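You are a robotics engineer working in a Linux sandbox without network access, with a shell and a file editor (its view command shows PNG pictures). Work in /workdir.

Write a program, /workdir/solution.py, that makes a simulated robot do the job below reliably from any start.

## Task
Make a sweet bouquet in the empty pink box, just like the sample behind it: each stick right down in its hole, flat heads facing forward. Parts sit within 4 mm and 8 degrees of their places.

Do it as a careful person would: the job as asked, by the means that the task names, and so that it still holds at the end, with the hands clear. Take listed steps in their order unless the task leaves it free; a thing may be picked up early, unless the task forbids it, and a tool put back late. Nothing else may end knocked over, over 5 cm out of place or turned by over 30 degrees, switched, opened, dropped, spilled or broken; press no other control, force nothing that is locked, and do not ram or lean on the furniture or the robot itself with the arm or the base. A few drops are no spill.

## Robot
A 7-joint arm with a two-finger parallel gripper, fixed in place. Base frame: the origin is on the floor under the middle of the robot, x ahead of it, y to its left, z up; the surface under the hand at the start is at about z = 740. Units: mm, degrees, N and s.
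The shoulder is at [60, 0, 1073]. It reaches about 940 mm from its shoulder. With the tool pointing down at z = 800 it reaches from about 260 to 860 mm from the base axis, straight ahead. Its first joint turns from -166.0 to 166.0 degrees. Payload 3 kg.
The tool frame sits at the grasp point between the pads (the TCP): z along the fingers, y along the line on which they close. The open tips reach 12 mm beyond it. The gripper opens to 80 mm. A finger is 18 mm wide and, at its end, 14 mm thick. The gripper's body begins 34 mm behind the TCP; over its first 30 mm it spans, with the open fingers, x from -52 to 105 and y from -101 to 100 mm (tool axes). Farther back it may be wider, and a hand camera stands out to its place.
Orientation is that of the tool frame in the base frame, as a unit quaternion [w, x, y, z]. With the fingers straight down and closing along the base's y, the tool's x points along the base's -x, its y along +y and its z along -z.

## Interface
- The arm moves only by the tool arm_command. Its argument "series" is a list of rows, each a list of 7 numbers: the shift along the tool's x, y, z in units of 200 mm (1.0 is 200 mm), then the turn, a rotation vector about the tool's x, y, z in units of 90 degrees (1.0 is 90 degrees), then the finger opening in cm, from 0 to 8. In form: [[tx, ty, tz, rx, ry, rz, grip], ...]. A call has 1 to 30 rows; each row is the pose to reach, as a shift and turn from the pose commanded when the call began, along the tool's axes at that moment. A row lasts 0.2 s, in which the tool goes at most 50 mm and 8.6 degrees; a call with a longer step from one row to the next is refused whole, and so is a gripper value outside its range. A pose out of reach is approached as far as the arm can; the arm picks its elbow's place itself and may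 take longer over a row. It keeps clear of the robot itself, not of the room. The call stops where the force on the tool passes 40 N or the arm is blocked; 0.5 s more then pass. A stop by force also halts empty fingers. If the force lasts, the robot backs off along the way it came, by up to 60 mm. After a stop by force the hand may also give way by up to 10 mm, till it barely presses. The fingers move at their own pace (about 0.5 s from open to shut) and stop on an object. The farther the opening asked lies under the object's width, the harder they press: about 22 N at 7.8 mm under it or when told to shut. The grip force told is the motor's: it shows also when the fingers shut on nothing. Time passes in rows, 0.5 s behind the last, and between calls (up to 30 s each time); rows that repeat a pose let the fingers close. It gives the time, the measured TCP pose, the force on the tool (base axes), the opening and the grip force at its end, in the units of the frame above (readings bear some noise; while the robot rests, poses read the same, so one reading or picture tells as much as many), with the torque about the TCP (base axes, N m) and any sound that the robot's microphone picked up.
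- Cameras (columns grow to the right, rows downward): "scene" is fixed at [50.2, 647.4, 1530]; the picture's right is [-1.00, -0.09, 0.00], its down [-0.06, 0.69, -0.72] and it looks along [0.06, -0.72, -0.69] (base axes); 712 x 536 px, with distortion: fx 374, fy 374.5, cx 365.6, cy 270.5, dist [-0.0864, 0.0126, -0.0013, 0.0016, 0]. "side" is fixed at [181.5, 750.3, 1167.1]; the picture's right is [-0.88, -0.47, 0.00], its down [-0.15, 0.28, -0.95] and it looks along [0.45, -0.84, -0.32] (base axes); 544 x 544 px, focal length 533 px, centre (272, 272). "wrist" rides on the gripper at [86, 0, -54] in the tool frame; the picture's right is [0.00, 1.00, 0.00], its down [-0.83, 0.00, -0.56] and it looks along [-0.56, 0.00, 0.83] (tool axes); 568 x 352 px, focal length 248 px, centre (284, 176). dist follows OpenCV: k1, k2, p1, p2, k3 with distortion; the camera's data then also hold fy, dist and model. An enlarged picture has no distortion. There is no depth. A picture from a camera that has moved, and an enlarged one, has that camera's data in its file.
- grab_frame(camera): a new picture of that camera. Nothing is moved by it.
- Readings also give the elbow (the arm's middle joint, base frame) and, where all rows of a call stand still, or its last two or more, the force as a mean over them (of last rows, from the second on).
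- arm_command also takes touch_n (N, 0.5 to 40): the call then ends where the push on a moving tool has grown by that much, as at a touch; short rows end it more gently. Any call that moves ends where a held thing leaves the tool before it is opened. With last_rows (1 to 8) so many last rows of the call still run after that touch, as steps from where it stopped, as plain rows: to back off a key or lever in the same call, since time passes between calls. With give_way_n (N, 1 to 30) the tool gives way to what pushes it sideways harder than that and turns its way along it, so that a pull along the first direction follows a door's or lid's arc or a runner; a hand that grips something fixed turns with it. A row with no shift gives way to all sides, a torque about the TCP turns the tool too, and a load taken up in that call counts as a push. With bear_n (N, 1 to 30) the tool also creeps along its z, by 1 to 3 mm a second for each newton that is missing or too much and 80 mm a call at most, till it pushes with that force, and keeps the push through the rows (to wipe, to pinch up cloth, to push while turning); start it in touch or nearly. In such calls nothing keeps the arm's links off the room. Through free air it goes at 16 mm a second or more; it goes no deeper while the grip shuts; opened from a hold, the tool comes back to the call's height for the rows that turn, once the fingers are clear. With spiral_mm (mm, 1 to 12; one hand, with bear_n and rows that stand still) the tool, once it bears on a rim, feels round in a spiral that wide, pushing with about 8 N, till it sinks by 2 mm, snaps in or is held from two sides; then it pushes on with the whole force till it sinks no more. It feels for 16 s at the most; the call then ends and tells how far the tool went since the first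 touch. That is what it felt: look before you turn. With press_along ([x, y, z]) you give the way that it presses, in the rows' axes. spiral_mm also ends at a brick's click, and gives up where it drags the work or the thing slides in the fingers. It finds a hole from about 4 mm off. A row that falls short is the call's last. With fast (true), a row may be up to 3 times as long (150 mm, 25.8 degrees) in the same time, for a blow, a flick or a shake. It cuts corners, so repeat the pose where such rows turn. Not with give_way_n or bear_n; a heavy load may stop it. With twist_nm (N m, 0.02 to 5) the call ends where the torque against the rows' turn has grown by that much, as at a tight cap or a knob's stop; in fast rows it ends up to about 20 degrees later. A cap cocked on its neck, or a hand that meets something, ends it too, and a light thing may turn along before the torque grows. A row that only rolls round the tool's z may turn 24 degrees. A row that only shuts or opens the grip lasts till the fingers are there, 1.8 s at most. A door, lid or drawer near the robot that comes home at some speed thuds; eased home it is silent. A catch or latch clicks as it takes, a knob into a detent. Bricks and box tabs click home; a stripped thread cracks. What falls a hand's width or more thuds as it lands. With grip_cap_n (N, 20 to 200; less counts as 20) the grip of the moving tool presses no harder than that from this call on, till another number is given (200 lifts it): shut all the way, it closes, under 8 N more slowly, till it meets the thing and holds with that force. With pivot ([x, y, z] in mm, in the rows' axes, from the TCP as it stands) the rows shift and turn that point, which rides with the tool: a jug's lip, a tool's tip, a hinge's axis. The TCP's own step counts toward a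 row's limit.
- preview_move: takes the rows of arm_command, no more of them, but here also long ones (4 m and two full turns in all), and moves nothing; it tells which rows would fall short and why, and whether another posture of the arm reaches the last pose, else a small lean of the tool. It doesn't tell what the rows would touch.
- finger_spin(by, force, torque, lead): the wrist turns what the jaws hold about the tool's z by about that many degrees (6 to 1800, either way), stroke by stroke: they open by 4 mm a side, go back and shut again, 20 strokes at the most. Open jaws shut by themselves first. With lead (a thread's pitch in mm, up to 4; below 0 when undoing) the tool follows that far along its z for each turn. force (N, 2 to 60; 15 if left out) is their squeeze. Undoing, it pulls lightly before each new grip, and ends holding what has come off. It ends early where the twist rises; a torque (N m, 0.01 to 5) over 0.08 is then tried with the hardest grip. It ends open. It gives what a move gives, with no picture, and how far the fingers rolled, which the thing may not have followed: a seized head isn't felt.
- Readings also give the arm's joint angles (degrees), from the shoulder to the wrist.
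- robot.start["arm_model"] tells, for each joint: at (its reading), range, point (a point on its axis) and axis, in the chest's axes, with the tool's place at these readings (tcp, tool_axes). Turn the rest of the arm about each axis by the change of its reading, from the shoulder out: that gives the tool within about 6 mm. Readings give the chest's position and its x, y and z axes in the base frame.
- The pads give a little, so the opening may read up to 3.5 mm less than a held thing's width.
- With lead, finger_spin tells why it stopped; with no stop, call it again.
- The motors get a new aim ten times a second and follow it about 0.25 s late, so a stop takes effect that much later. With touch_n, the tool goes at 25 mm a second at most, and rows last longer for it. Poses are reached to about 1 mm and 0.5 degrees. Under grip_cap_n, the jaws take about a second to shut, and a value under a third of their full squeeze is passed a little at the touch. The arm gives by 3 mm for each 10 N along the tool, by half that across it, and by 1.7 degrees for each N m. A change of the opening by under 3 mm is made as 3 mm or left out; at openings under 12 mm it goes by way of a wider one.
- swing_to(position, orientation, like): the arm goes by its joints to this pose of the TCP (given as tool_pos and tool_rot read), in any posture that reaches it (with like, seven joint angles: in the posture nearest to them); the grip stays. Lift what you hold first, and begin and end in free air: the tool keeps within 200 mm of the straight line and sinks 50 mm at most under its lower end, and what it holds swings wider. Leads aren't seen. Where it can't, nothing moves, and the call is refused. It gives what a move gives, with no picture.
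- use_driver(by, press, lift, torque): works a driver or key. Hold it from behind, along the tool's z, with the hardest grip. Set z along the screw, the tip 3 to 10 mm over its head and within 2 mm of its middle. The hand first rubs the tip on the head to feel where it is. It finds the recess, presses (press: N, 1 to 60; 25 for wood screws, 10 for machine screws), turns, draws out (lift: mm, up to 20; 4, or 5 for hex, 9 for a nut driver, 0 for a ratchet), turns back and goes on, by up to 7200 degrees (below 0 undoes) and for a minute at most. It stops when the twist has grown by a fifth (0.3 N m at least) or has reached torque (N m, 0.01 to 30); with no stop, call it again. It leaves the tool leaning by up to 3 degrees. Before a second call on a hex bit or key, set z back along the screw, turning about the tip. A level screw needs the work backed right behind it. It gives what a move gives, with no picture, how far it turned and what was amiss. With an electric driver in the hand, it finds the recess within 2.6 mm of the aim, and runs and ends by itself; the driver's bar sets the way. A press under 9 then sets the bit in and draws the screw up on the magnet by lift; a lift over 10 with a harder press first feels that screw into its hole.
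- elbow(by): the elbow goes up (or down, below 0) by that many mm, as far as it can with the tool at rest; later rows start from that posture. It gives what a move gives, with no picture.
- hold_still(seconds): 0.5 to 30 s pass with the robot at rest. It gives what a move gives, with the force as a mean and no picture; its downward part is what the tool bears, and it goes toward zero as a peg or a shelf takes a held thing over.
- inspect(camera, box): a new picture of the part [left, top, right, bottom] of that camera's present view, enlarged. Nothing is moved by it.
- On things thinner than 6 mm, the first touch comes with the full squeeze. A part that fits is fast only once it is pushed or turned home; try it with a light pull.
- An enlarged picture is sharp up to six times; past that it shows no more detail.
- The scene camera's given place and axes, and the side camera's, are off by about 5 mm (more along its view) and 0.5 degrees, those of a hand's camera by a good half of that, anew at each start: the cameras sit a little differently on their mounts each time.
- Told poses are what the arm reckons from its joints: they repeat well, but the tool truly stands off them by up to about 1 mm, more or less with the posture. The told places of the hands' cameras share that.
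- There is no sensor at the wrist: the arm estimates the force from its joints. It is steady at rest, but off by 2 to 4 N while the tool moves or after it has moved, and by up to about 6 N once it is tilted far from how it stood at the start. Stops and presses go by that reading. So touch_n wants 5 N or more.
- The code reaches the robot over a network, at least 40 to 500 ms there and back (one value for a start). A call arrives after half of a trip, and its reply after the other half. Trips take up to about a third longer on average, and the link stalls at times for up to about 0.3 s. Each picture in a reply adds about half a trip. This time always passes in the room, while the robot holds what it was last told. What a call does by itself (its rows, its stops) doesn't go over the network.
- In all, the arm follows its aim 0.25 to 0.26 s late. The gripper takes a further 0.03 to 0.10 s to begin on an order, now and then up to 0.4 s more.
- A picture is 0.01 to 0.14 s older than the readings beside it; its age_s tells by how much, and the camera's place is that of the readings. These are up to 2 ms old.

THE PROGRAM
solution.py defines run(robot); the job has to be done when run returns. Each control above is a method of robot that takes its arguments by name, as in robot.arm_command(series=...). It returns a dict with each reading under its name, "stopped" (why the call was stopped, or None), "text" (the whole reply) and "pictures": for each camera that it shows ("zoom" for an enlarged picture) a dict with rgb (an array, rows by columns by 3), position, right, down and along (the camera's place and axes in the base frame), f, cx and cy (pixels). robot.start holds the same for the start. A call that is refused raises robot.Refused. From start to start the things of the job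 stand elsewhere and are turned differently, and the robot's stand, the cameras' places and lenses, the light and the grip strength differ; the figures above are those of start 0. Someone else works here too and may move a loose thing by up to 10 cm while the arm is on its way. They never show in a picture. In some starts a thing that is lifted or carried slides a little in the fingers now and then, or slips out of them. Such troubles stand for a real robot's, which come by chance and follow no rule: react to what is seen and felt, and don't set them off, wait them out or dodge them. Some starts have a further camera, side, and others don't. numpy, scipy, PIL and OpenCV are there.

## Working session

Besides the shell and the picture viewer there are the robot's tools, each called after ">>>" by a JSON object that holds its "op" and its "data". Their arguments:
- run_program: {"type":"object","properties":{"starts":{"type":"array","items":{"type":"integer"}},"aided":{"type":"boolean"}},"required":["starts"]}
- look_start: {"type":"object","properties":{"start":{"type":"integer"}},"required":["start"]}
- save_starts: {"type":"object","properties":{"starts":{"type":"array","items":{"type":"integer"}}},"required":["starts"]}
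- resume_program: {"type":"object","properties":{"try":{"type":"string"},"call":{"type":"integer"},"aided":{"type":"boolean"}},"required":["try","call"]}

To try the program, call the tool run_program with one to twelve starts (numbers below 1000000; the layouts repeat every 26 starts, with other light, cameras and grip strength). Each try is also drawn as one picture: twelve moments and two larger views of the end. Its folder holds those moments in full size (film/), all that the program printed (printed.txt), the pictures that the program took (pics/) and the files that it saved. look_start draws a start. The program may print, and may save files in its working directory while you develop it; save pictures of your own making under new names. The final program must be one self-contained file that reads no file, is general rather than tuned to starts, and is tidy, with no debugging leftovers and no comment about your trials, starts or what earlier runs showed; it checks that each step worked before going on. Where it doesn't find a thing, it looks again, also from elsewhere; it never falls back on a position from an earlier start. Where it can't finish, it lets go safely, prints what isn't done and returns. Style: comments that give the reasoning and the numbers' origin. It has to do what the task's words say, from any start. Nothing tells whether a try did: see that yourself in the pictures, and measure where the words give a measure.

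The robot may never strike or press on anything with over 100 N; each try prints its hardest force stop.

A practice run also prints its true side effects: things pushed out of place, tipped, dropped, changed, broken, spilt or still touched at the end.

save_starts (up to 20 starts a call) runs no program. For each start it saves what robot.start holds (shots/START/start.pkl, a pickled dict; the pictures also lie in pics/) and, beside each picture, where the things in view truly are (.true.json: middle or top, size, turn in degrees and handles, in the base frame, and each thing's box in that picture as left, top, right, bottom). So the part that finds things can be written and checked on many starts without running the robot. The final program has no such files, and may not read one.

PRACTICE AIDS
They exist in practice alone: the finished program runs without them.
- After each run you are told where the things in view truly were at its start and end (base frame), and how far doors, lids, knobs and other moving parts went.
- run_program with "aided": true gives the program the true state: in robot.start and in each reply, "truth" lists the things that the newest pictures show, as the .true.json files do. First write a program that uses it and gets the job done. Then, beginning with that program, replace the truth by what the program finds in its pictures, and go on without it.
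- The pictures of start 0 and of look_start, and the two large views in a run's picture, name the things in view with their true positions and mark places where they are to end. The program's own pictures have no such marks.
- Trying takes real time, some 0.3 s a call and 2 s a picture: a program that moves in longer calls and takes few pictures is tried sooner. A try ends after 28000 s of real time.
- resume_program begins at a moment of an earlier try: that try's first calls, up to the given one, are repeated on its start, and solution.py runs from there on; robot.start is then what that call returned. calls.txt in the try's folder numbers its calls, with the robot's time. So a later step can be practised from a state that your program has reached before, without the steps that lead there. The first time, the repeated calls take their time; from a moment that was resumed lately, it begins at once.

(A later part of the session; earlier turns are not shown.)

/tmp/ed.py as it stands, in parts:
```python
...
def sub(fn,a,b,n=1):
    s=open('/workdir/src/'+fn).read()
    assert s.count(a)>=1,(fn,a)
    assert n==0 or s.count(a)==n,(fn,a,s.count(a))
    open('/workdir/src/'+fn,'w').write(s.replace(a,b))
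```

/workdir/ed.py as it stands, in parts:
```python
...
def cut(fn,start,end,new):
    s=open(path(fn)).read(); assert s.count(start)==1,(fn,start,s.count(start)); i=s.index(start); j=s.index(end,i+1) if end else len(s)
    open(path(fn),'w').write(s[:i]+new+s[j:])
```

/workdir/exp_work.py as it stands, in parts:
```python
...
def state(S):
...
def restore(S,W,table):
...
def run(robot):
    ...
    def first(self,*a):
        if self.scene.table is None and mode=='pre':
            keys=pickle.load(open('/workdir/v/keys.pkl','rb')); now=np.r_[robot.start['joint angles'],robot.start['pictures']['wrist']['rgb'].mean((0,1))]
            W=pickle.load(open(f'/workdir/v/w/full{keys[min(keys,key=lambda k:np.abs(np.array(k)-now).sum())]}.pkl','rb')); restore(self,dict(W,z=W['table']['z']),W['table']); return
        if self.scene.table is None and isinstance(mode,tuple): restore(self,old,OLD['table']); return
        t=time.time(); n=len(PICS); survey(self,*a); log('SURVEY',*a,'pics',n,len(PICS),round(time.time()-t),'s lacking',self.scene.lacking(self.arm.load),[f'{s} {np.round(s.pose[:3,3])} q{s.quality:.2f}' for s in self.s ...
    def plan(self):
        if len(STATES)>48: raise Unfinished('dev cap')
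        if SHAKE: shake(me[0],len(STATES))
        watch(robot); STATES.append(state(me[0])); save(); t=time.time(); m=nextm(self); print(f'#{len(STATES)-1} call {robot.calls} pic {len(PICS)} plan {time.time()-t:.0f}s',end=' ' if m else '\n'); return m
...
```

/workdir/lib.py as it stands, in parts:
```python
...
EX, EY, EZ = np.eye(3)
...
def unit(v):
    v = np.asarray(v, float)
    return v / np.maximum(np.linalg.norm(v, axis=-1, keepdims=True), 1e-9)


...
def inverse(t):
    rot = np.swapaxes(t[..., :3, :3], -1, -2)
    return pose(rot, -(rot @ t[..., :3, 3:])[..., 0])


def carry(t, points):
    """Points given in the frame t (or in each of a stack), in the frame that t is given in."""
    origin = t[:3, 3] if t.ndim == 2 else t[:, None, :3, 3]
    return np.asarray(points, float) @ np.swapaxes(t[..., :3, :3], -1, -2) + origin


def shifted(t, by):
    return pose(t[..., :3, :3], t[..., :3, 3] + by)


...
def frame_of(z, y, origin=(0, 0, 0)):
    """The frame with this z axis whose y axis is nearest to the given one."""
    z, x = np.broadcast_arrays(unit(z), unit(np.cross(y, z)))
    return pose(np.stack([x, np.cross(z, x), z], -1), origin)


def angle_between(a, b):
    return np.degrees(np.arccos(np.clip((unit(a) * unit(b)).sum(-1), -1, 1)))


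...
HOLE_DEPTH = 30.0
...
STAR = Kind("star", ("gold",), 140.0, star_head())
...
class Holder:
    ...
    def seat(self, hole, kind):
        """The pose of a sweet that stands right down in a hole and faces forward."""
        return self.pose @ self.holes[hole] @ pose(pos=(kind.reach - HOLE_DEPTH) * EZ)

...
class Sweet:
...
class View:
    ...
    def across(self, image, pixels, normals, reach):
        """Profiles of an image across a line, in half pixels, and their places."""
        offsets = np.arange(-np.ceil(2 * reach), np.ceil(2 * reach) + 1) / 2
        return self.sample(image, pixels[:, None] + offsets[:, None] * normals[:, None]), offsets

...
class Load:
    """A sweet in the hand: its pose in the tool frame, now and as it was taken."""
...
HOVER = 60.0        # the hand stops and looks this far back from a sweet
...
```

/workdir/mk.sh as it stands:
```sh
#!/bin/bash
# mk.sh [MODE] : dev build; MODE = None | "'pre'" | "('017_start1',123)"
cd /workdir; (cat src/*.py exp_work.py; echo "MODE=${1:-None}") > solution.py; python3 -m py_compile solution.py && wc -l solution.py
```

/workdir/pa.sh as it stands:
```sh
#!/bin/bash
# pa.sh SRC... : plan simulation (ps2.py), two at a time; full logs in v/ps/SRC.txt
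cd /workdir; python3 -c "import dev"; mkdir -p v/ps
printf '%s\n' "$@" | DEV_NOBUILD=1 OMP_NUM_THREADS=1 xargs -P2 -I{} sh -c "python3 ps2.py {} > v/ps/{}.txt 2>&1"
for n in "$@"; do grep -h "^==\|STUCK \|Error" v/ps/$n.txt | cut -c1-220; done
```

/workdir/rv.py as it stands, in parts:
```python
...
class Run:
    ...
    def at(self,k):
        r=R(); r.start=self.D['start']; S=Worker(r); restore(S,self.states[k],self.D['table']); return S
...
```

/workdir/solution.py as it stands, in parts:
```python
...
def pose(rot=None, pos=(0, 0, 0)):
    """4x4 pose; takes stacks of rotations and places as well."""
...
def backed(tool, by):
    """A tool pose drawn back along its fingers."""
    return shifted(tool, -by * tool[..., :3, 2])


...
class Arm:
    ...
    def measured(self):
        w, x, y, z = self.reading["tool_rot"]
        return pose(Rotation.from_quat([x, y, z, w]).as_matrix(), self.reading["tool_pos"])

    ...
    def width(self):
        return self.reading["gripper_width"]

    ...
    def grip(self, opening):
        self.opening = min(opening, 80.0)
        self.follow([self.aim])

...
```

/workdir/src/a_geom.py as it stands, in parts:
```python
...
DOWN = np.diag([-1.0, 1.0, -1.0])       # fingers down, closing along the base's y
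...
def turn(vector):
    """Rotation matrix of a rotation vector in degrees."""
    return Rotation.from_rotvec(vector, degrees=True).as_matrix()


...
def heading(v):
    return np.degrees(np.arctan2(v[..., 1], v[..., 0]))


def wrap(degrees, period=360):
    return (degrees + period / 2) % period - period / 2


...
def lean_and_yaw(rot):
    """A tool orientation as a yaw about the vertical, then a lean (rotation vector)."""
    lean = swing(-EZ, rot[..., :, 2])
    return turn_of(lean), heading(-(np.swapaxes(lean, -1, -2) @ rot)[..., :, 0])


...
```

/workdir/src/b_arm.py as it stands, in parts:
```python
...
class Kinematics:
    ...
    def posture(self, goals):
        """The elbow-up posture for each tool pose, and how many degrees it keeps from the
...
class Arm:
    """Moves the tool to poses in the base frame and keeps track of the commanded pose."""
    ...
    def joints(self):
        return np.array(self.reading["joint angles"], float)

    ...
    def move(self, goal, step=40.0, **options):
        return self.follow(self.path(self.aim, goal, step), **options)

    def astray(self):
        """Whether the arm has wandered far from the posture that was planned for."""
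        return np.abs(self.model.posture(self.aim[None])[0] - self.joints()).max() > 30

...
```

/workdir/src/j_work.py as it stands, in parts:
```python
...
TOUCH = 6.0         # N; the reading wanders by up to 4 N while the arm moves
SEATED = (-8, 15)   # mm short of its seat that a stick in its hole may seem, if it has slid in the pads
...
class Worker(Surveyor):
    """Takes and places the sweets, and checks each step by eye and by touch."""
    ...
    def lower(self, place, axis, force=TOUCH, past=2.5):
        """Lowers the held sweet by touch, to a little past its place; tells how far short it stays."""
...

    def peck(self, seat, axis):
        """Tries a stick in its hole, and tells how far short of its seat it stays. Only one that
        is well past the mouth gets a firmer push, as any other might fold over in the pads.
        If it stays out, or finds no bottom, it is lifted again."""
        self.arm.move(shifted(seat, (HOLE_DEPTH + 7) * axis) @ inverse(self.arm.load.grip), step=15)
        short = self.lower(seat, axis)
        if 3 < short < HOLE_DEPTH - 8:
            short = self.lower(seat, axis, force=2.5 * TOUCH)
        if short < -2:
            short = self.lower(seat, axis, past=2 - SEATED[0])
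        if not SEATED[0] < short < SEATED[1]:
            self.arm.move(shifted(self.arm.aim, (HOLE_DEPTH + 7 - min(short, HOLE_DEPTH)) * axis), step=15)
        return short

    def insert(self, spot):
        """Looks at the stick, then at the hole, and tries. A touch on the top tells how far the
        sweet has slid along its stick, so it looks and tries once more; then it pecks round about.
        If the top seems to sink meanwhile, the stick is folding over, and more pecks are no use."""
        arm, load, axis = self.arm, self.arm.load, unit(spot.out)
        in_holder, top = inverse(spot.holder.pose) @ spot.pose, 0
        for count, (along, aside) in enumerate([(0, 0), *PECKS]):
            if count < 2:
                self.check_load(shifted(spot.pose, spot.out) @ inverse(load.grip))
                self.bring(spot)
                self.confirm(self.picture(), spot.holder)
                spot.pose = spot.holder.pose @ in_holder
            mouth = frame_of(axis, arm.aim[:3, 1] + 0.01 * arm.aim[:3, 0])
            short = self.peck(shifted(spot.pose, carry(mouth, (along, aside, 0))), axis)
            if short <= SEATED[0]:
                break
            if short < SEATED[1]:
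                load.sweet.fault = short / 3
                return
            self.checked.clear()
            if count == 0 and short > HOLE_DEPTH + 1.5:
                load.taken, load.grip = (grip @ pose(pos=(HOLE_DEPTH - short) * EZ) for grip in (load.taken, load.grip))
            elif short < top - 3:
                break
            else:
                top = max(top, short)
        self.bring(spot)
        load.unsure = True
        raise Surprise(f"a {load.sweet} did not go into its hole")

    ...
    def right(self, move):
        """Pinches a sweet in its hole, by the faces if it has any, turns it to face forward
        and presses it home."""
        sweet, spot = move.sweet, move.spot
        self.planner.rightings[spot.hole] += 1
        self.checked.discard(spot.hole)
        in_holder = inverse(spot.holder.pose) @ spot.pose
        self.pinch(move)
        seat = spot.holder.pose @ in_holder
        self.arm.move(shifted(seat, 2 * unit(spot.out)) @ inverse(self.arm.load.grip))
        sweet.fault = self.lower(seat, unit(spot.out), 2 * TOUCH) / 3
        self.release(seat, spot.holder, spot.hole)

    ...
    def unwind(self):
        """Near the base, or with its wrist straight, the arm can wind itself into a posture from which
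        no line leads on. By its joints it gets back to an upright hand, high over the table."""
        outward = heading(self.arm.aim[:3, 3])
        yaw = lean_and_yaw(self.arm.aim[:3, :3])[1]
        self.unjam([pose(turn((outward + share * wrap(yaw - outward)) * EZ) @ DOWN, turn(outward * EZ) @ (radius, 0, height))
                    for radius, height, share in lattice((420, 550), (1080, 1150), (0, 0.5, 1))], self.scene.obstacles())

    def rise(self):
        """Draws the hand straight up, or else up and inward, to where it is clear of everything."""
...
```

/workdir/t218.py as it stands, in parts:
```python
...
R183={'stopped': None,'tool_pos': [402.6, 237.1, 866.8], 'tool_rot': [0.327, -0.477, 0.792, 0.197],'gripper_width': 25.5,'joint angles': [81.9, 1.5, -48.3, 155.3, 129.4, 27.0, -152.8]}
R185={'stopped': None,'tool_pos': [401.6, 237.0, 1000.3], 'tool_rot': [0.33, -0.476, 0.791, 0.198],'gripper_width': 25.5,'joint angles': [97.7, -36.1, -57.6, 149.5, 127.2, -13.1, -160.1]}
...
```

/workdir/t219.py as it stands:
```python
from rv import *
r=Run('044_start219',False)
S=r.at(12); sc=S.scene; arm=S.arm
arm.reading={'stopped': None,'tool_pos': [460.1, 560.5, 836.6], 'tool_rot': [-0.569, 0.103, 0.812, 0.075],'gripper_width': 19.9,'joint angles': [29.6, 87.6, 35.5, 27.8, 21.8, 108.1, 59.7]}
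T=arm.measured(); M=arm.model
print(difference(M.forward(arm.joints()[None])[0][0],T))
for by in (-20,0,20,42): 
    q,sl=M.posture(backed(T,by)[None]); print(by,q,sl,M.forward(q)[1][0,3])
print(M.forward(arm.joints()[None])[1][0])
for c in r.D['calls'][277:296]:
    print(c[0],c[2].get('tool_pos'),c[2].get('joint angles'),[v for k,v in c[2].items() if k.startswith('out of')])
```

```bash
cd /workdir && tail -40 solution.py; cat t219b.py; cat calls.py; ls runs | tail -20; sed -n 583,604p runs/043_start219/calls.txt | cut -c1-260
```

```text
        """Lifts the elbow again, if need be."""
        if self.astray():
            self.reading = self.robot.elbow(by=300)
            self.aim = between(self.aim, self.measured(), 0.35)

    def swing(self, goal, posture):
        """Goes by the joints; False if the robot has no such way."""
        x, y, z, w = Rotation.from_matrix(goal[:3, :3]).as_quat().tolist()
        try:
            self.reading = self.robot.swing_to(position=goal[:3, 3].tolist(), orientation=[w, x, y, z], like=posture.tolist())
        except self.robot.Refused:
            return False
        self.aim = self.measured()
        return True

    def touch(self, goal, force, step=3.0):
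        """Goes toward a pose till the push has grown by `force`. A stop takes 0.25 s, in which
        rows of 3 mm go 4 mm. The force reading wanders, so a stop counts only if it comes
        again at the same place."""
        for _ in range(4):
            start, way = self.aim, unit((goal - self.aim)[:3, 3])
            if self.move(goal, step, touch_n=force):
                return
            gained = (self.aim - start)[:3, 3] @ way
            self.aim = pose(goal[:3, :3], start[:3, 3] + gained * way)      # a touch ends on the row's line
            if gained < 3 or difference(self.aim, goal)[0] < 3 or self.load and not self.holds():
                return

def run(robot):
    np.set_printoptions(precision=1, suppress=True)
    arm = Arm(robot); arm.opening = 0
    base = arm.aim.copy(); z = base[:3, 2]
    def tell(name):
        T = robot.grab_frame(camera="wrist").get("truth"); T = T.get("things", T) if isinstance(T, dict) else T
        t = min((t for t in T if t["name"].startswith("star")), key=lambda t: np.linalg.norm(np.array(t["centre"]) - (551, 466, 840)))
        print(name, (inverse(base) @ arm.measured())[:3, 3], "F", np.array(arm.reading["contact_force"]) @ base[:3, :3], "w", arm.width(), arm.reading["grasp_force"], t["centre"], t["tilt"])
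    print(base[:3, 3], z, angle_between(z, -EZ)); tell("start")
    for off in ((0, 0), (0, 1.5), (0, -1.5), (1.5, 0), (-1.5, 0), (0, 0)):
        arm.move(base @ pose(pos=(*off, -5)), step=5); tell(f" up {off}")
        arm.touch(base @ pose(pos=(*off, 12)), 6, step=1.5); tell("   down")
exec(open('t219.py').read().split("print(difference")[0])
st=min(sc.stands,key=lambda s:np.linalg.norm(s.pose[:2,3]-(341,574)))
h=min(range(9),key=lambda h:np.linalg.norm(st.seat(h,SWIRL)[:2,3]-(436,566))); print(st.seat(h,SWIRL)[:3,3])
s=[s for s in r.at(11).scene.sweets if not s.holder and s.colour=='pink'][0]
G=grips_of(SWIRL,tight_choices); best=[]
for spin in range(0,360,30):
    seat=st.seat(h,SWIRL)@pose(turn(spin*EZ)); TT=seat@G.holds
    for i in np.flatnonzero((np.abs(TT[:,:3,:3]-T[:3,:3]).max((1,2))<0.03)&(np.linalg.norm(TT[:,:3,3]-backed(T,-18)[:3,3],axis=1)<6)):
        print(spin,i,G.holds[i,:3,3],TT[i,:3,3])
        for by in (0,20,40,60): print('    ',by,*M.posture(backed(TT[i],by)[None]))
rng=np.random.default_rng(0); P=shifted(backed(T,42),rng.normal(0,1.5,(300,3))); q,sl=M.posture(P); print((sl>2).mean(),q[sl>2][:5],sl[sl>2][:5])
import sys,pickle,numpy as np
np.set_printoptions(suppress=True,precision=1,linewidth=200)
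D=pickle.load(open(f'/workdir/runs/{sys.argv[1]}/states.pkl','rb'))
for i in range(int(sys.argv[2]),int(sys.argv[3])):
    n,k,r=D['calls'][i]
    s=np.array(k['series']) if 'series' in k else None
    print(i,n,'' if s is None else f"{len(s)} {s[-1,:3]*200} {s[-1,3:6]*90} g{s[-1,6]*10:.0f}",k.get('touch_n',''),r.get('tool_pos'),r.get('contact_force'),r.get('gripper_width'),r.get('grasp_force'),(r.get('stopped') or '')[:40],[a for a in r if a.startswith(('out of','sound'))])
042_start209
042_start210
042_start211
042_start212
042_start213
043_start214
043_start215
043_start216
043_start217
043_start218
043_start219
044_start218
044_start219
045_start218
046_start218
047_start218
048_start219
049_start219
050_start219
051_start219
583 1472.5 s arm_command
584 1472.7 s grab_frame
585 1474.3 s arm_command
586 1474.4 s grab_frame
587 1475.7 s arm_command
588 1481.0 s arm_command
589 1482.8 s arm_command
590 1485.2 s arm_command
591 1487.0 s arm_command
592 1489.0 s arm_command
593 1489.2 s grab_frame
594 1490.7 s arm_command
595 1490.8 s grab_frame
596 1492.2 s arm_command
597 1497.2 s arm_command
598 1498.2 s arm_command
599 1499.4 s arm_command
600 1501.1 s arm_command
601 1502.8 s arm_command
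602 1504.6 s arm_command
603 1514.8 s arm_command
604 1516.4 s arm_command
```

```bash
cd /workdir && cat rv.py; sed -n 1,60p dev.py; grep -n "def frame_of" -A8 src/a_geom.py; grep -n "def travel" -A32 src/h_scene.py
```

```text
from dev import *
import lib
exec(open('/workdir/exp_work.py').read().split('class Proxy')[0])
class R: pass
class Run:
    def __init__(self,d,pics=True):
        self.D=pickle.load(open(f'/workdir/runs/{d}/states.pkl','rb')); self.states=self.D['states']
        self.P=pickle.load(open(f'/workdir/runs/{d}/pics.pkl','rb')) if pics else None
    def at(self,k):
        r=R(); r.start=self.D['start']; S=Worker(r); restore(S,self.states[k],self.D['table']); return S
    def view(self,i,S):
        p,o,l=self.P[i]; L=None
        if l: L=Load(Sweet({k.name:k for k in KINDS}[l[0]],l[1],None),l[2],l[4]); L.taken=l[3]
        v=View(p,S.camera,o,L); v.load=L; return v
def dots(im,v,pts,k,col=(0,255,0),r=1):
    for p in v.project(pts): cv2.circle(im,tuple(int(c) for c in np.clip((p+.5)*k-.5,-9999,9999).round()),r,col,-1)
def overlay(v,S,k=2,sweets=True):
    im=draw(v,S.scene.sweets if sweets else [],k)
    for h in S.scene.holders():
        if h.name!='plinth':
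            dots(im,v,carry(h.pose,h.outline()[0]),k)
            dots(im,v,carry(h.pose,(h.holes[:,None,:3,3]+MOUTH_RADIUS*ring(1,1,12)[:,[0,2,1]]).reshape(-1,3)),k)
    return im
import glob,pickle,sys,time
src=''.join(open(f).read() for f in sorted(glob.glob('/workdir/src/*.py')))
import os
if not os.environ.get('DEV_NOBUILD'): open('/workdir/lib.py','w').write(src)
from lib import *
import lib
np.set_printoptions(precision=1,suppress=True,linewidth=170)
def mont(ims,n,fn='v/a.png',scale=1):
    ims=list(ims); h=max(i.shape[0] for i in ims); w=max(i.shape[1] for i in ims)
    ims=[np.pad(i,((0,h-i.shape[0]),(0,w-i.shape[1]),(0,0))) for i in ims]
    while len(ims)%n: ims.append(np.zeros_like(ims[0]))
    m=np.vstack([np.hstack(ims[i:i+n]) for i in range(0,len(ims),n)])[:,:,::-1]
    if scale!=1: m=cv2.resize(m,None,fx=scale,fy=scale,interpolation=cv2.INTER_AREA)
    cv2.imwrite(fn,m)
PAL=dict(wood=(90,70,40),dark=(40,20,20),white=(220,220,220),gold=(200,150,0),yellow=(255,255,0),red=(255,0,0),pink=(255,130,200),purple=(140,0,220),blue=(0,80,255),green=(0,200,0),orange=(255,120,0))
def labels(v):
    im=np.zeros_like(v.rgb)
    for k,c in PAL.items(): im[v.mask(k)>0]=c
    im[v.hidden>0]=im[v.hidden>0]//2+np.array([0,60,60],np.uint8)
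    return im
def load8(s):
    st,out=pickle.load(open(f'runs/008_start{s}/survey.pkl','rb'))
    cam=Camera(W["start"]["pictures"]["wrist"]); return st,cam,[View(o[3],cam,80) for o in out]

def draw(v,sweets,k=2,im=None):
    im=cv2.resize(v.rgb if im is None else im,None,fx=k,fy=k,interpolation=cv2.INTER_CUBIC)
    for s in sweets:
        if not v.frames(s.pose[:3,3],120): continue
        P,n=head_outline(v,s)
        for p in v.project(carry(s.pose,np.r_[P,span(-s.kind.reach+(30 if s.holder else 0),-s.kind.neck,6)[:,None]*EZ])): cv2.circle(im,tuple(int(c) for c in np.clip((p+.5)*k-.5,-9999,9999).round()),1,(0,255,255),-1)
    return im
def crop(v,s,half=36,size=240,im=None):
    k=size/(2*half*v.scale(s.pose[:3,3])); big=draw(v,[s],k,im); p=((v.project(s.pose[:3,3])+.5)*k).astype(int)
    big=np.pad(big,((size,size),(size,size),(0,0))); return big[p[1]+size//2:p[1]+size//2+size,p[0]+size//2:p[0]+size//2+size]

def loadw(d,views=True):
    W=pickle.load(open(f'runs/{d}/world.pkl','rb')); cam=Camera(W["start"]["pictures"]["wrist"]); cam.wood=W['wood']; cam.error=W['error']; cam.calibrated=True
    return W,cam,[View(p,cam,o) for p,o in W['pics']] if views else None

import json
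def truth(s):
    th={}
    for f in glob.glob(f'/workdir/shots/{s}/pics/*.true.json'):
        for t in json.load(open(f))['things']: th[(t['name'],tuple(t['centre']))]=t
    return list(th.values())
def centre(s): return carry(s.pose,(s.kind.half[2]-s.kind.reach)/2*EZ)
def scene_of(d,raw=False):
    import os; fn=f"/workdir/v/w/{d.split('start')[1]}.pkl"
    W=pickle.load(open(fn if d in WORLDS and not raw and os.path.exists(fn) else f'/workdir/runs/{d}/world.pkl','rb')); sc=Scene(Kinematics(W['start']))
    t=Table.__new__(Table); t.z=W['z']; t.edges=W['edges']; t.walls=[e for e in t.edges if e[1]>0]; t.pillars=W['pillars']
    t.axes=np.c_[t.edges[1][0],t.edges[3][0],EZ]
    t.to_pillar=t.STEP*(ndimage.distance_transform_edt(1-t.pillars)-ndimage.distance_transform_edt(t.pillars)); sc.table=t
    H=[]
    for n,p in W['holders']:
        h={'box':sc.box,'sample':sc.sample}.get(n) or stand(); h.pose=p; H.append(h)
        if n=='stand': sc.stands.append(h)
    K={k.name:k for k in KINDS}
    for k,c,p,h,hole,q in W['sweets']:
        s=Sweet(K[k],c,p,None if h is None else H[h],hole); s.quality=q
        (sc.pattern if s.holder is sc.sample else sc.sweets).append(s)
72:def frame_of(z, y, origin=(0, 0, 0)):
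73-    """The frame with this z axis whose y axis is nearest to the given one."""
74-    z, x = np.broadcast_arrays(unit(z), unit(np.cross(y, z)))
75-    return pose(np.stack([x, np.cross(z, x), z], -1), origin)
76-
77-
78-def angle_between(a, b):
79-    return np.degrees(np.arccos(np.clip((unit(a) * unit(b)).sum(-1), -1, 1)))
80-
252:    def travel(self, goal, obstacles):
253-        """Goes to a pose by a clear way; False if there is none."""
254-        for wary, step in ((False, 40), (True, 15)):
255-            way = find_way(self.arm, obstacles, self.arm.aim, goal, self.arm.span(), self.arm.load, wary)
256-            if way is not None:
257-                break
258-        for station in way or []:
259-            if not self.arm.move(station, step):
260-                if self.arm.reading["stopped"]:
261-                    raise Surprise(f"the arm was stopped on its way ({self.arm.reading['stopped']})", self.arm.aim[:3, 3])
262-                return False
263-        if way:
264-            self.arm.settle()
265-        return way is not None
266-
267-    def look(self, target, distance, direction=EZ, width=None):
268-        """A list with one view of the target, or with none if the camera cannot get there."""
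269-        obstacles = self.scene.obstacles()
270-        for tool in view_poses(self.arm, obstacles, target, distance, unit(direction))[:12:3]:
271-            if self.travel(tool, obstacles):
272-                return [self.picture(target, width)]
273-        return []
274-
275-    def look_round(self, target, distance, width, count, first=0, slant=30):
276-        """Views of a target from evenly spread sides."""
277-        bearings = heading(-target) + first + (np.arange(count) - (count - 1) / 2) * 360 / max(count, 3)
278-        return [view for bearing in bearings
279-                for view in self.look(target, distance, turn(bearing * EZ) @ turn(slant * EY) @ EZ, width)]
280-
281-    def close_views(self, sweet, first=0):
282-        return self.look_round(carry(sweet.pose, sweet.kind.tip / 3), 250, 300, 2, first, 25)
283-
284-    def first_look(self):
```

```bash
cd /workdir && python3 - <<'P'
from ed import *
cut('j_work.py','    def peck(self, seat, axis):','    def insert(self, spot):','''    def across(self, axis, along, aside):
        """A shift across a hole: along the way that a stick swings in the pads, and aside from that."""
        return carry(frame_of(axis, self.arm.aim[:3, 1] + 0.01 * self.arm.aim[:3, 0]), (along, aside, 0))

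    def sink(self, seat, axis):
        """Lowers a stick into its hole, and tells how far short of its seat it stays. A cocked stick
        jams on the way down, so it is eased to each side by the hole's play. Only then, and only well
        past the mouth, comes a firmer push, as that may slide the sweet or fold it over in the pads."""
        arm, place = self.arm, seat
        short = self.lower(place, axis)
        for along, aside, force in ((0, 1.5, 1), (0, -1.5, 1), (1.5, 0, 1), (-1.5, 0, 1), (0, 0, 2.5)):
            if 3 < short < HOLE_DEPTH - 8:
                place = shifted(seat, self.across(axis, along, aside))
                arm.move(shifted(place, (short + 4) * axis) @ inverse(arm.load.grip), step=5)
                short = self.lower(place, axis, force * TOUCH)
        return self.lower(place, axis, past=2 - SEATED[0]) if short < -2 else short

    def peck(self, seat, axis):
        """Tries a stick in its hole. If it stays out, or finds no bottom, it is lifted again."""
        self.arm.move(shifted(seat, (HOLE_DEPTH + 7) * axis) @ inverse(self.arm.load.grip), step=15)
        short = self.sink(seat, axis)
        if not SEATED[0] < short < SEATED[1]:
            self.arm.move(shifted(self.arm.aim, (HOLE_DEPTH + 7 - min(short, HOLE_DEPTH)) * axis), step=15)
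        return short

''')
sub('j_work.py','''            mouth = frame_of(axis, arm.aim[:3, 1] + 0.01 * arm.aim[:3, 0])
            short = self.peck(shifted(spot.pose, carry(mouth, (along, aside, 0))), axis)
''','''            short = self.peck(shifted(spot.pose, self.across(axis, along, aside)), axis)
''')
sub('j_work.py','''        sweet.fault = self.lower(seat, unit(spot.out), 2 * TOUCH) / 3
''','''        sweet.fault = self.sink(seat, unit(spot.out)) / 3
''')
P
grep -n "class Load" -A14 src/*.py | cut -c1-200; grep -n "def refit(" -A32 src/h_scene.py; grep -n "rightings" src/*.py; grep "^219" v/ends.txt; python3 - <<'P'
from rv import *
r=Run('044_start219',False); S=r.at(len(r.states)-1); b=S.scene.box
np.set_printoptions(precision=4)
print(b.pose, b.seat(14,STAR), b.seat(10,STAR)[:3,3])
P
```

```text
src/g_room.py:100:class Load:
src/g_room.py-101-    """A sweet in the hand: its pose in the tool frame, now and as it was taken."""
src/g_room.py-102-
src/g_room.py-103-    def __init__(self, sweet, grip, width):
src/g_room.py-104-        self.sweet, self.grip, self.taken, self.width = sweet, grip, grip, width
src/g_room.py-105-        self.unsure = False     # it has not gone into a hole, so it may not lie as it seems to
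src/g_room.py-106-
src/g_room.py-107-
src/g_room.py-108-def stations_above(tool, load=None):
src/g_room.py-109-    """A pose and poses higher up, also nearer to the base and more upright, as reach and
src/g_room.py-110-    walls may ask for. A leaning stick may have to go along its own line, past its neighbours."""
src/g_room.py-111-    inward = -unit(tool[:3, 3] * (1, 1, 0))
src/g_room.py-112-    lean, _ = lean_and_yaw(tool[:3, :3])
src/g_room.py-113-    found = [tool]
src/g_room.py-114-    for height, (way, share) in itertools.product((930, 1000, 1080, 1150), ((0, 0), (70, 0.3), (180, 0.7))):
112:    def refit(self, sweet, views, blinds, loosely=False):
113-        """Fits a sweet within what its support leaves free. Gives how well it fits, from 0
114-        to 1 (true ones score over 0.3), or None if too little of it is in view. For a sweet
115-        that is known, a third of its colour will do, as glare may take the rest."""
116-        def coloured():
117-            return min(1, colour_share(sweet, views, blinds)[0] * (1 if loosely else 3))
118-
119-        if colour_share(sweet, views, blinds)[1] < 0.4:
120-            return None
121-        if sweet.holder:        # a stick is loose in its hole by 2 degrees, about the hole's middle
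122-            anchor = sweet.holder.pose @ sweet.holder.holes[sweet.hole] @ pose(pos=-HOLE_DEPTH / 2 * EZ)
123-            spin = 20 if len(views) > 1 else 3      # one view hardly shows how a face is turned
124-            return fit_sweet(sweet, views, blinds, anchor, (0.7, 0.7, 1, 1.5, 1.5, spin))[0] * coloured()
125-        leeway = (10, 10, 10, 15, 15, 15) if loosely else (4, 4, 1, 1.5, 1.5, 5)
126-        outline, stick = fit_sweet(sweet, views, blinds, pose(pos=sweet.pose[:3, 3]), leeway)
127-        flat = self.lying_flat(sweet)
128-        if flat is not None:
129-            sweet.pose, tilt = flat, 2 if sweet.kind is BALL else 0.2
130-            fit_sweet(sweet, views, blinds, pose(pos=flat[:3, 3]), (4, 4, 0.1, tilt, tilt, 5), (2.5, 2))
131-        return outline * coloured() * min(1, 0.3 + stick) * np.clip(1 - self.sunk(sweet) / 15, 0.2, 1)
132-
133-    def rate(self, sweet, views):
134-        """Fits a sweet that is only supposed so far, from other beginnings too if need be."""
135-        views, blinds = self.clear_views(sweet, views)
136-        slides = [] if sweet.holder else [pose(pos=side * sweet.kind.half[2] / 2 * EZ) for side in (-1, 1)]
137-        spins = [] if sweet.kind is BALL else [pose(turn(angle * EZ)) for angle in (-50, 50, 90)]
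138-        best = (0, sweet.pose)
139-        for place in sweet.pose @ np.array([np.eye(4), *slides, *spins]):
140-            sweet.pose = place
141-            if best[0] < 0.45 and colour_share(sweet, views, blinds)[0] > 0.3:
142-                quality = self.refit(sweet, views, blinds, loosely=True) or 0
143-                best = max(best, (quality, sweet.pose), key=lambda entry: entry[0])
144-        sweet.pose = best[1]
src/i_plan.py:367:        self.rightings = Counter()  # by hole: how often its sweet was set right
src/i_plan.py:649:            if sweet.fault > 1 and self.scene.placed(sweet) and self.rightings[sweet.hole] < 3 and not self.arm.load:
src/j_work.py:224:        self.planner.rightings[spot.hole] += 1
[[  0.4481  -0.894    0.     550.5379]
 [  0.894    0.4481   0.     359.7805]
 [  0.       0.       1.     785.5351]
 [  0.       0.       0.       1.    ]] [[  0.4285  -0.894    0.131  556.9835]
 [  0.8549   0.4481   0.2614 477.5355]
 [ -0.2924   0.       0.9563 890.7286]
 [  0.       0.       0.       1.    ]] [460.0564 284.144  890.7286]
```

```bash
cd /workdir && cat > probe219.py <<'P'


def run(robot):
    import pickle
    np.set_printoptions(precision=1, suppress=True)
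    now = robot.start
    class R:
        start = pickle.load(open('/workdir/runs/044_start219/states.pkl', 'rb'))['start']
        def __getattr__(self, n): return getattr(robot, n)
    W = Worker(R()); arm = W.arm; arm.reading = now; arm.aim = arm.measured(); arm.opening = 0
    def tell(name):
        T = robot.grab_frame(camera="wrist").get("truth"); T = T.get("things", T) if isinstance(T, dict) else T
        t = min((t for t in T if t["name"].startswith("star")), key=lambda t: np.linalg.norm(np.array(t["centre"]) - (551, 466, 840)))
        print(name, arm.measured()[:3, 3], t["centre"], t["tilt"], t["yaw"], [b["centre"] for b in T if "box" in b["name"]])
    axis = np.array([0.131, 0.2614, 0.9563])
    seat = pose(np.array([[0.4285, -0.894, 0.131], [0.8549, 0.4481, 0.2614], [-0.2924, 0, 0.9563]]), (556.98, 477.54, 890.73))
    arm.load = Load(Sweet(STAR, "gold", seat), inverse(arm.aim) @ shifted(seat, 37 * axis), arm.width() + 1)
    print("grip", arm.load.grip[:3, 3]); tell("start")
    print("short", W.sink(seat, axis)); tell("sunk")
    arm.load = None; arm.grip(24); arm.move(backed(arm.aim, HOVER), step=15); tell("let go")
P
cat src/*.py probe219.py > solution.py && python3 -m py_compile solution.py; grep -n "^HOVER\|^GAP\|^DRAW" src/*.py
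```

```text
src/i_plan.py:5:GAP = 4.0           # between each pad and the head while the open hand comes or goes
src/i_plan.py:6:HOVER = 60.0        # the hand stops and looks this far back from a sweet
src/i_plan.py:7:DRAW = HOLE_DEPTH + 22      # out of a hole, to where the tip is seen clear of the hole
```

>>> {"op": "resume_program", "data": {"try": "043_start219", "call": 587, "aided": true}}

```text
start 219: the program ran to its end; ended at 1504 s after 17 calls; force stops 0; side effects: none; picture: runs/052_start219/film.png
truly, at the start (base frame, mm): bouquet box middle [550.0, 359.0, 762.0], turned 63.0 degrees; ball lollipop middle [244.0, 581.0, 785.0], turned -44.0 degrees; ball lollipop middle [351.0, 478.0, 785.0], turned -44.0 degrees; swirl lollipop middle [288.0, 625.0, 806.0], turned -44.0 degrees; bow pick middle [341.0, 574.0, 774.0], turned -44.0 degrees; swirl lollipop middle [394.0, 523.0, 806.0], turned -44.0 degrees; toffee pick middle [331.0, 668.0, 831.0], turned -44.0 degrees; star pick middle [384.0, 616.0, 828.0], turned -44.0 degrees; toffee pick middle [491.0, 557.0, 747.0], turned -174.0 degrees; ball lollipop middle [637.0, 201.0, 785.0], turned -45.0 degrees; ball lollipop middle [689.0, 149.0, 785.0], turned -45.0 degrees; ball lollipop middle [662.0, 35.0, 753.0], turned -55.0 degrees; swirl lollipop middle [637.0, 308.0, 746.0], turned 149.0 degrees; swirl lollipop middle [895.0, 162.0, 753.0], turned -46.0 degrees; star pick middle [725.0, 287.0, 828.0], turned -45.0 degrees; toffee pick middle [881.0, 176.0, 747.0], turned -175.0 degrees
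truly, at the end (base frame, mm): bouquet box middle [551.0, 361.0, 762.0], turned 63.0 degrees; ball lollipop middle [582.0, 390.0, 793.0], turned -116.0 degrees; ball lollipop middle [529.0, 284.0, 792.0], turned -123.0 degrees; swirl lollipop middle [547.0, 390.0, 815.0], turned 63.0 degrees; bow pick middle [594.0, 340.0, 783.0], turned -117.0 degrees; swirl lollipop middle [505.0, 308.0, 813.0], turned 63.0 degrees; toffee pick middle [486.0, 339.0, 839.0], turned -117.0 degrees; star pick middle [467.0, 300.0, 833.0], turned -117.0 degrees; toffee pick middle [496.0, 530.0, 747.0], turned -174.0 degrees; ball lollipop middle [564.0, 355.0, 794.0], turned -111.0 degrees; ball lollipop middle [601.0, 424.0, 792.0], turned -128.0 degrees; ball lollipop middle [546.0, 318.0, 793.0], turned 77.0 degrees; swirl lollipop middle [567.0, 429.0, 813.0], turned 63.0 degrees; swirl lollipop middle [524.0, 347.0, 815.0], turned 63.0 degrees; star pick middle [550.0, 465.0, 833.0], turned -117.0 degrees; toffee pick middle [884.0, 185.0, 747.0], turned -171.0 degrees
grip [ 0.3 -0.2  2.8]
start [562.1 488.3 928.7] [555.0, 475.0, 869.0] 19 -117.0 [[550.0, 359.0, 762.0]]
      stop 10.5 [-2.7 -0.1 -0.6]
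   down 7.7 True [-2.8 -0.3 -0.2]
      stop 9.0 [ 0.2 -0.7 -4.1]
   down 6.6 True [ 0.5  0.7 -2.2]
      stop 7.8 [-1.6  1.5 -2.1]
   down 5.3 True [-1.5  1.4 -1.9]
   down 7.6 True [-2.2 -1.5 -3.4]
   down -0.8 True [-0.6 -0.3 -0.4]
short -0.8317064552905813
sunk [556.4 477.4 892.9] [550.0, 465.0, 833.0] 18 -117.0 [[551.0, 361.0, 762.0]]
let go [564.1 492.7 949.6] [550.0, 465.0, 833.0] 18 -117.0 [[551.0, 361.0, 762.0]]
```

```bash
cd /workdir; sed -n 176,200p runs/043_start218/calls.txt | tr '\n' ';'; echo; cat > t218u.py <<'P'
from t218 import *
for RD in (R183,R185):
    S=at(RD); calls=[]
    S.arm.swing=lambda g,p: (calls.append((g[:3,3],p)),True)[1]
    print('astray',S.arm.astray(),'lean',angle_between(S.arm.aim[:3,2],-EZ))
    t=time.time(); S.unwind(); print(calls,time.time()-t)
P
python3 t218u.py
```

```text
176 469.4 s arm_command;177 470.8 s arm_command;178 472.8 s arm_command;179 477.4 s arm_command;180 483.3 s arm_command;181 484.9 s arm_command;182 486.1 s elbow;183 486.4 s grab_frame;184 489.8 s arm_command;185 491.4 s elbow;186 528.2 s arm_command;187 535.0 s arm_command;188 537.3 s arm_command;189 538.6 s arm_command;190 539.9 s arm_command;191 541.9 s arm_command;192 544.0 s arm_command;193 545.3 s elbow;
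astray True lean 44.87248851214867
[(array([ 361.9,  213.1, 1080. ]), array([ 35.2, -32.3,  -0. , 148.7,  -0. ,  63.5,   4.7]))] 0.018583059310913086
astray True lean 45.25934424453454
[(array([ 361.7,  213.5, 1080. ]), array([ 35.2, -32.2,  -0. , 148.7,  -0. ,  63.5,   4.7]))] 0.01686692237854004
```

```bash
cd /workdir && python3 - <<'P'
from t218 import *
import os
S=at(R183); S.robot.calls=183
st=state(S); st['reading']=dict(R183,contact_force=[0,0,0])
os.makedirs('runs/fake218',exist_ok=True)
pickle.dump(dict(start=r.D['start'],states=[st],calls=[],table=r.D['table']),open('runs/fake218/states.pkl','wb'))
s=open('exp_work.py').read()
a="""        if self.scene.table is None and isinstance(mode,tuple): restore(self,old,OLD['table']); return
"""
b="""        if self.scene.table is None and isinstance(mode,tuple):
            restore(self,old,OLD['table'])
            if len(mode)<3: return
            self.rise()
"""
assert a in s
open('exp_work.py','w').write(s.replace(a,b).replace("if len(STATES)>48:","if len(STATES)>(mode[2] if isinstance(mode,tuple) and len(mode)>2 else 60):"))
P
./mk.sh "('fake218',183,2)"
```

```text
2960 solution.py
```

>>> {"op": "resume_program", "data": {"try": "043_start218", "call": 183, "aided": true}}

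```text
start 218: the program ran to its end; ended at 691 s after 88 calls; force stops 0; side effects: none; picture: runs/053_start218/film.png
truly, at the start (base frame, mm): bouquet box middle [563.0, -26.0, 762.0], turned -137.0 degrees; ball lollipop middle [518.0, 308.0, 785.0], turned -88.0 degrees; ball lollipop middle [524.0, 160.0, 785.0], turned -88.0 degrees; swirl lollipop middle [579.0, 309.0, 806.0], turned -88.0 degrees; bow pick middle [582.0, 236.0, 774.0], turned -88.0 degrees; swirl lollipop middle [586.0, 162.0, 806.0], turned -88.0 degrees; toffee pick middle [640.0, 311.0, 831.0], turned -88.0 degrees; star pick middle [643.0, 237.0, 828.0], turned -88.0 degrees; toffee pick middle [645.0, 165.0, 831.0], turned -88.0 degrees; ball lollipop middle [542.0, -208.0, 785.0], turned -90.0 degrees; ball lollipop middle [542.0, -282.0, 785.0], turned -90.0 degrees; ball lollipop middle [504.0, -407.0, 753.0], turned 5.0 degrees; swirl lollipop middle [588.0, -185.0, 800.0], turned -63.0 degrees; swirl lollipop middle [606.0, -356.0, 806.0], turned -90.0 degrees; star pick middle [666.0, -209.0, 828.0], turned -90.0 degrees; toffee pick middle [665.0, -356.0, 831.0], turned -90.0 degrees
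truly, at the end (base frame, mm): bouquet box middle [563.0, -26.0, 762.0], turned -137.0 degrees; ball lollipop middle [523.0, -42.0, 793.0], turned 99.0 degrees; ball lollipop middle [495.0, -68.0, 792.0], turned 35.0 degrees; swirl lollipop middle [578.0, 309.0, 806.0], turned -88.0 degrees; bow pick middle [583.0, 236.0, 774.0], turned -88.0 degrees; swirl lollipop middle [586.0, 162.0, 806.0], turned -88.0 degrees; toffee pick middle [640.0, 311.0, 831.0], turned -88.0 degrees; star pick middle [643.0, 237.0, 828.0], turned -88.0 degrees; toffee pick middle [645.0, 165.0, 831.0], turned -88.0 degrees; ball lollipop middle [552.0, -15.0, 794.0], turned 72.0 degrees; ball lollipop middle [610.0, 39.0, 792.0], turned 49.0 degrees; ball lollipop middle [582.0, 13.0, 793.0], turned -151.0 degrees; swirl lollipop middle [604.0, -282.0, 806.0], turned 90.0 degrees; swirl lollipop middle [592.0, -21.0, 815.0], turned -138.0 degrees; star pick middle [666.0, -210.0, 828.0], turned -90.0 degrees; toffee pick middle [665.0, -356.0, 831.0], turned -90.0 degrees
t 175 MB 304 pics 28 steps 4 surprises 0 unfilled [0, 6, 8, 9, 10, 11, 12, 13, 14] TRUE worst [270.5  15.   49. ] ['9:90.9/-1', '11:195.0/49', '0:232.9/49', '8:46.8/-1', '13:270.5/49', '14:163.7/47', '10:211.5/47', '6:41.5/-1', '12:231.2/49'] Not done: the gold star for hole 14 is not in its place.
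```

```bash
cd /workdir; grep -v "TRUE" runs/053_start218/log.txt | head -40 | cut -c1-200; timeout 560 ./pa.sh 10 11 24 7
```

```text
   unjam [  81.9    1.5  -48.3  155.3  129.4   27.  -152.8]
SURVEY None pics 0 14 68 s lacking [] []
#0 call 215 pic 14 plan 2s yellow ball loose->stand 0 ball tilt 45 lean 126,45 cost 9.1
   load True turn [ 0.   0.4 -0. ] tip [ 0.3 -0.  -0.3] w 25.5 at [ 1. 40.  0.]
   holder True [-0.8 -1.7] 0.2
   down 0.2 True [-1.   1.2  0.9]
   sight 85.0 [-0.2  0.3 -0.3] [-0.1 -0.2  0. ]
#1 call 225 pic 17 plan 1s yellow ball stand0->box 2 ball tilt 0 lean 0,7 cost 0.0
      settle 31.5 31.5
   holder True [-0.   0.8] 0.1
   sight 100.0 [-0.8 -0.9  0.1] [ 1.  -0.2  0. ]
   shut True 25.2 27.1 [-0.5  0.8  1.1] [-0.1 -0.3  0.1]
   load True turn [0.  0.4 0. ] tip [ 0.4  0.  -0. ] w 25.2 at [40. 40. 60.]
   holder True [ 0.4 -0.6] 0.1
   down -0.5 True [-0.2  0.3 -0.4]
   sight 67.5 [0.7 0.4 0. ] [0.2 0.7 0. ]
   check 3 100.0 [-0.7  0.4 -0. ] 0
   check 1 100.0 [-2.1  0.1 -1.1] 0
   check 5 100.0 [ 2.2  0.9 -0.8] 0
   check 4 100.0 [ 2.8  0.3 -0.1] 0
   check 2 99.2 [-2.2  0.6  0.2] 0
#2 call 249 pic 24 plan 1s pink swirl stand5->box 7 edge tilt 15 lean 14,16 cost 2.1
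      settle 32.4 21.1
   holder True [ 0.2 -0.3] 0.1
   sight 95.0 [ 0.  -0.1  0. ] [-0.  -0.   0.3]
   shut True 38.8 40.0 [-1.1  0.   0.8] [ 0.1 -0.5 -0.3]
   load True turn [-0.1  1.1  0. ] tip [ 1.9  0.2 -0.5] w 38.8 at [ 40. -40.  -0.]
   holder True [-0.5  0.2] 0.1
   down 0.5 True [-0.1  0.8  0.2]
   sight 95.0 [ 2.5  2.  -0.1] [-0.1 -1.9  0.1]
Stopped: dev cap.
      settle 30.1 30.2
   unwind [ 35.9  -2.  -33.2 133.8 -24.1  43.1  66.5]
   unwound [  0.  -10.2  -0.6 128.9  -0.2  61.1  -0.1] [ 550.    -5.6 1080. ] None
Not done: the pink bow for hole 0 is not in its place.
Not done: the blue swirl for hole 6 is not in its place.
Not done: the pink swirl for hole 8 is not in its place.
Not done: the blue swirl for hole 9 is not in its place.
Not done: the gold star for hole 10 is not in its place.
Not done: the orange toffee for hole 11 is not in its place.
== 10 21 moves 27 s drags 0 table 1 emptied 0 unsquared [0] 
== 11 29 moves 114 s drags 3 table 0 emptied 0 unsquared [0] 
== 24 29 moves 98 s drags 2 table 2 emptied 0 unsquared [0] 
== 7 25 moves 73 s drags 0 table 1 emptied 0 unsquared [0] 
```

```bash
cd /workdir && python3 - <<'P'
from t218 import *
S=at(R185); S.robot.calls=185
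st=state(S); st['reading']=dict(R185,contact_force=[0,0,0])
pickle.dump(dict(start=r.D['start'],states=[st],calls=[],table=r.D['table']),open('runs/fake218/states.pkl','wb'))
P
./mk.sh "('fake218',185,0)"
```

```text
2960 solution.py
```

>>> {"op": "resume_program", "data": {"try": "043_start218", "call": 185, "aided": true}}

```text
start 218: the program ran to its end; ended at 617 s after 83 calls; force stops 0; side effects: none; picture: runs/054_start218/film.png
truly, at the start (base frame, mm): bouquet box middle [563.0, -26.0, 762.0], turned -137.0 degrees; ball lollipop middle [518.0, 308.0, 785.0], turned -88.0 degrees; ball lollipop middle [524.0, 160.0, 785.0], turned -88.0 degrees; swirl lollipop middle [579.0, 309.0, 806.0], turned -88.0 degrees; bow pick middle [582.0, 236.0, 774.0], turned -88.0 degrees; swirl lollipop middle [586.0, 162.0, 806.0], turned -88.0 degrees; toffee pick middle [640.0, 311.0, 831.0], turned -88.0 degrees; star pick middle [643.0, 237.0, 828.0], turned -88.0 degrees; toffee pick middle [645.0, 165.0, 831.0], turned -88.0 degrees; ball lollipop middle [542.0, -208.0, 785.0], turned -90.0 degrees; ball lollipop middle [542.0, -282.0, 785.0], turned -90.0 degrees; ball lollipop middle [504.0, -407.0, 753.0], turned 5.0 degrees; swirl lollipop middle [588.0, -185.0, 800.0], turned -63.0 degrees; swirl lollipop middle [606.0, -356.0, 806.0], turned -90.0 degrees; star pick middle [666.0, -209.0, 828.0], turned -90.0 degrees; toffee pick middle [665.0, -356.0, 831.0], turned -90.0 degrees
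truly, at the end (base frame, mm): bouquet box middle [563.0, -26.0, 762.0], turned -137.0 degrees; ball lollipop middle [523.0, -42.0, 793.0], turned 99.0 degrees; ball lollipop middle [495.0, -68.0, 792.0], turned 36.0 degrees; swirl lollipop middle [578.0, 309.0, 806.0], turned -88.0 degrees; bow pick middle [583.0, 236.0, 774.0], turned -88.0 degrees; swirl lollipop middle [586.0, 162.0, 806.0], turned -88.0 degrees; toffee pick middle [640.0, 311.0, 831.0], turned -88.0 degrees; star pick middle [643.0, 237.0, 828.0], turned -88.0 degrees; toffee pick middle [645.0, 165.0, 831.0], turned -88.0 degrees; ball lollipop middle [552.0, -15.0, 794.0], turned 72.0 degrees; ball lollipop middle [610.0, 39.0, 792.0], turned 49.0 degrees; ball lollipop middle [404.0, 241.0, 779.0], turned 167.0 degrees; swirl lollipop middle [604.0, -282.0, 806.0], turned 90.0 degrees; swirl lollipop middle [606.0, -356.0, 806.0], turned -90.0 degrees; star pick middle [666.0, -209.0, 828.0], turned -90.0 degrees; toffee pick middle [665.0, -356.0, 831.0], turned -90.0 degrees
t 601 MB 153 pics 0 steps 2 surprises 0 unfilled [0, 4, 6, 7, 8, 9, 10, 11, 12, 13, 14] TRUE worst [270.5  15.   49. ] ['9:214.4/47', '2:39.6/0', '11:194.9/49', '0:233.0/49', '8:216.8/49', '13:270.5/49', '14:163.0/47', '10:210.6/47', '7:185.0/49', '6:159.2/49', '12:231.2/49'] Not done: the gold star for hole 14 is not in its place.
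```

```bash
cd /workdir && grep -v "TRUE\|Not done" runs/054_start218/log.txt | head -40 | cut -c1-200; ./mk.sh
```

```text
   unwind [  97.7  -36.1  -57.6  149.5  127.2  -13.1 -160.1]
   unwound [  97.7  -36.1  -57.6  149.5  127.2  -13.1 -160.1] [ 401.6  237.  1000.3] None
SURVEY None pics 0 0 222 s lacking [] []
#0 call 222 pic 0 plan 10s
   unwind [  97.7  -36.1  -57.6  149.5  127.2  -13.1 -160.1]
   unwound [  97.7  -36.1  -57.6  149.5  127.2  -13.1 -160.1] [ 401.6  237.  1000.3] None
SURVEY pics 0 0 239 s lacking [] []
Stopped: dev cap.
      stop 67.7 [-0.2  1.4  0.2]
      settle 63.4 74.7
   unwind [  88.6  -40.9  -55.8  151.9  140.8  -15.2 -179.4]
   unwound [ 32.  -32.8  -0.1 149.2  -0.1  63.3   4.5] [ 372.7  193.7 1079.4] None
2960 solution.py
```

```bash
cd /workdir && sed -n 186,270p runs/054_start218/calls.txt | awk '{print $4,$5,$6,$7,$8,$9,$10}' | uniq -c | head -30; python3 - <<'P'
import pickle
D=pickle.load(open('/workdir/runs/054_start218/states.pkl','rb'))
for n,k,r in D['calls']:
    print(n,{a:b for a,b in k.items() if a!='series'},r.get('tool_pos'),r.get('joint angles'),r.get('gripper_width'),r.get('stopped'))
P
```

```text
      1 grab_frame      
      7 arm_command      
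      1 elbow      
      1 swing_to      
      1 grab_frame      
grab_frame {'camera': 'scene'} None None None None
arm_command {'touch_n': 6.0} [401.7, 236.3, 913.3] [98.0, -15.6, -64.3, 154.1, 128.8, 10.7, -158.9] 25.5 None
arm_command {'touch_n': 6.0} [401.5, 236.7, 824.2] [99.0, 20.0, -62.9, 156.1, 134.5, 43.4, -147.6] 25.5 None
arm_command {'touch_n': 6.0} [401.8, 237.5, 808.3] [96.5, 24.6, -59.4, 155.5, 136.7, 47.1, -147.2] 25.5 stopped in row 7: the force on the tool changed by as much as was asked; the commanded pose now lies on the row's line, as far along as the tool got
arm_command {'touch_n': 6.0} [401.8, 237.3, 808.3] [96.4, 24.6, -59.4, 155.5, 136.7, 47.1, -147.3] 25.5 stopped in row 3: the force on the tool changed by as much as was asked; the commanded pose now lies on the row's line, as far along as the tool got
arm_command {} [401.7, 237.3, 808.3] [96.4, 24.6, -59.4, 155.5, 136.7, 47.1, -147.3] 35.3 None
arm_command {} [381.6, 199.3, 850.2] [103.1, -0.9, -74.9, 160.8, 130.1, 29.9, -160.0] 35.3 None
arm_command {} [381.7, 199.4, 1000.2] [89.8, -43.0, -54.4, 154.0, 130.9, -16.3, -168.1] 35.3 None
elbow {'by': 300} [382.1, 199.5, 1000.3] [88.6, -40.9, -55.8, 151.9, 140.8, -15.2, -179.4] 35.3 None
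swing_to {'position': [372.25876745789725, 194.482415787976, 1080.0], 'orientation': [0.0, -0.23840050470869484, 0.971166926616964, 0.0], 'like': [31.883503639278207, -32.58965890847679, -0.0051678714239177526, 148.98697712028672, -0.0028553150513685277, 63.594075049490186, 4.293461397439728]} [372.7, 193.7, 1079.4] [32.0, -32.8, -0.1, 149.2, -0.1, 63.3, 4.5] 35.3 None
grab_frame {'camera': 'scene'} None None None None
```

```bash
cd /workdir; cat src/a_geom.py src/b_arm.py > solution.py; cat >> solution.py <<'P'
def run(robot):
    np.set_printoptions(precision=1, suppress=True)
    arm = Arm(robot); arm.opening = 0
    outward = heading(arm.aim[:3, 3]); yaw = lean_and_yaw(arm.aim[:3, :3])[1]
    print(outward, yaw, arm.joints())
    for radius, height, share in ((420,1080,0),(420,1080,0.5),(420,1080,1),(550,1150,0),(550,1150,1)):
        goal = pose(turn((outward + share * wrap(yaw - outward)) * EZ) @ DOWN, turn(outward * EZ) @ (radius, 0, height))
        q, s = arm.model.posture(goal[None])
        x, y, z, w = Rotation.from_matrix(goal[:3, :3]).as_quat().tolist()
        try:
            r = robot.swing_to(position=goal[:3, 3].tolist(), orientation=[w, x, y, z], like=q[0].tolist()); print("ok", r["joint angles"]); return
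        except robot.Refused as e:
            print(radius, height, share, q, s, e)
P
```

```text
(no output)
```

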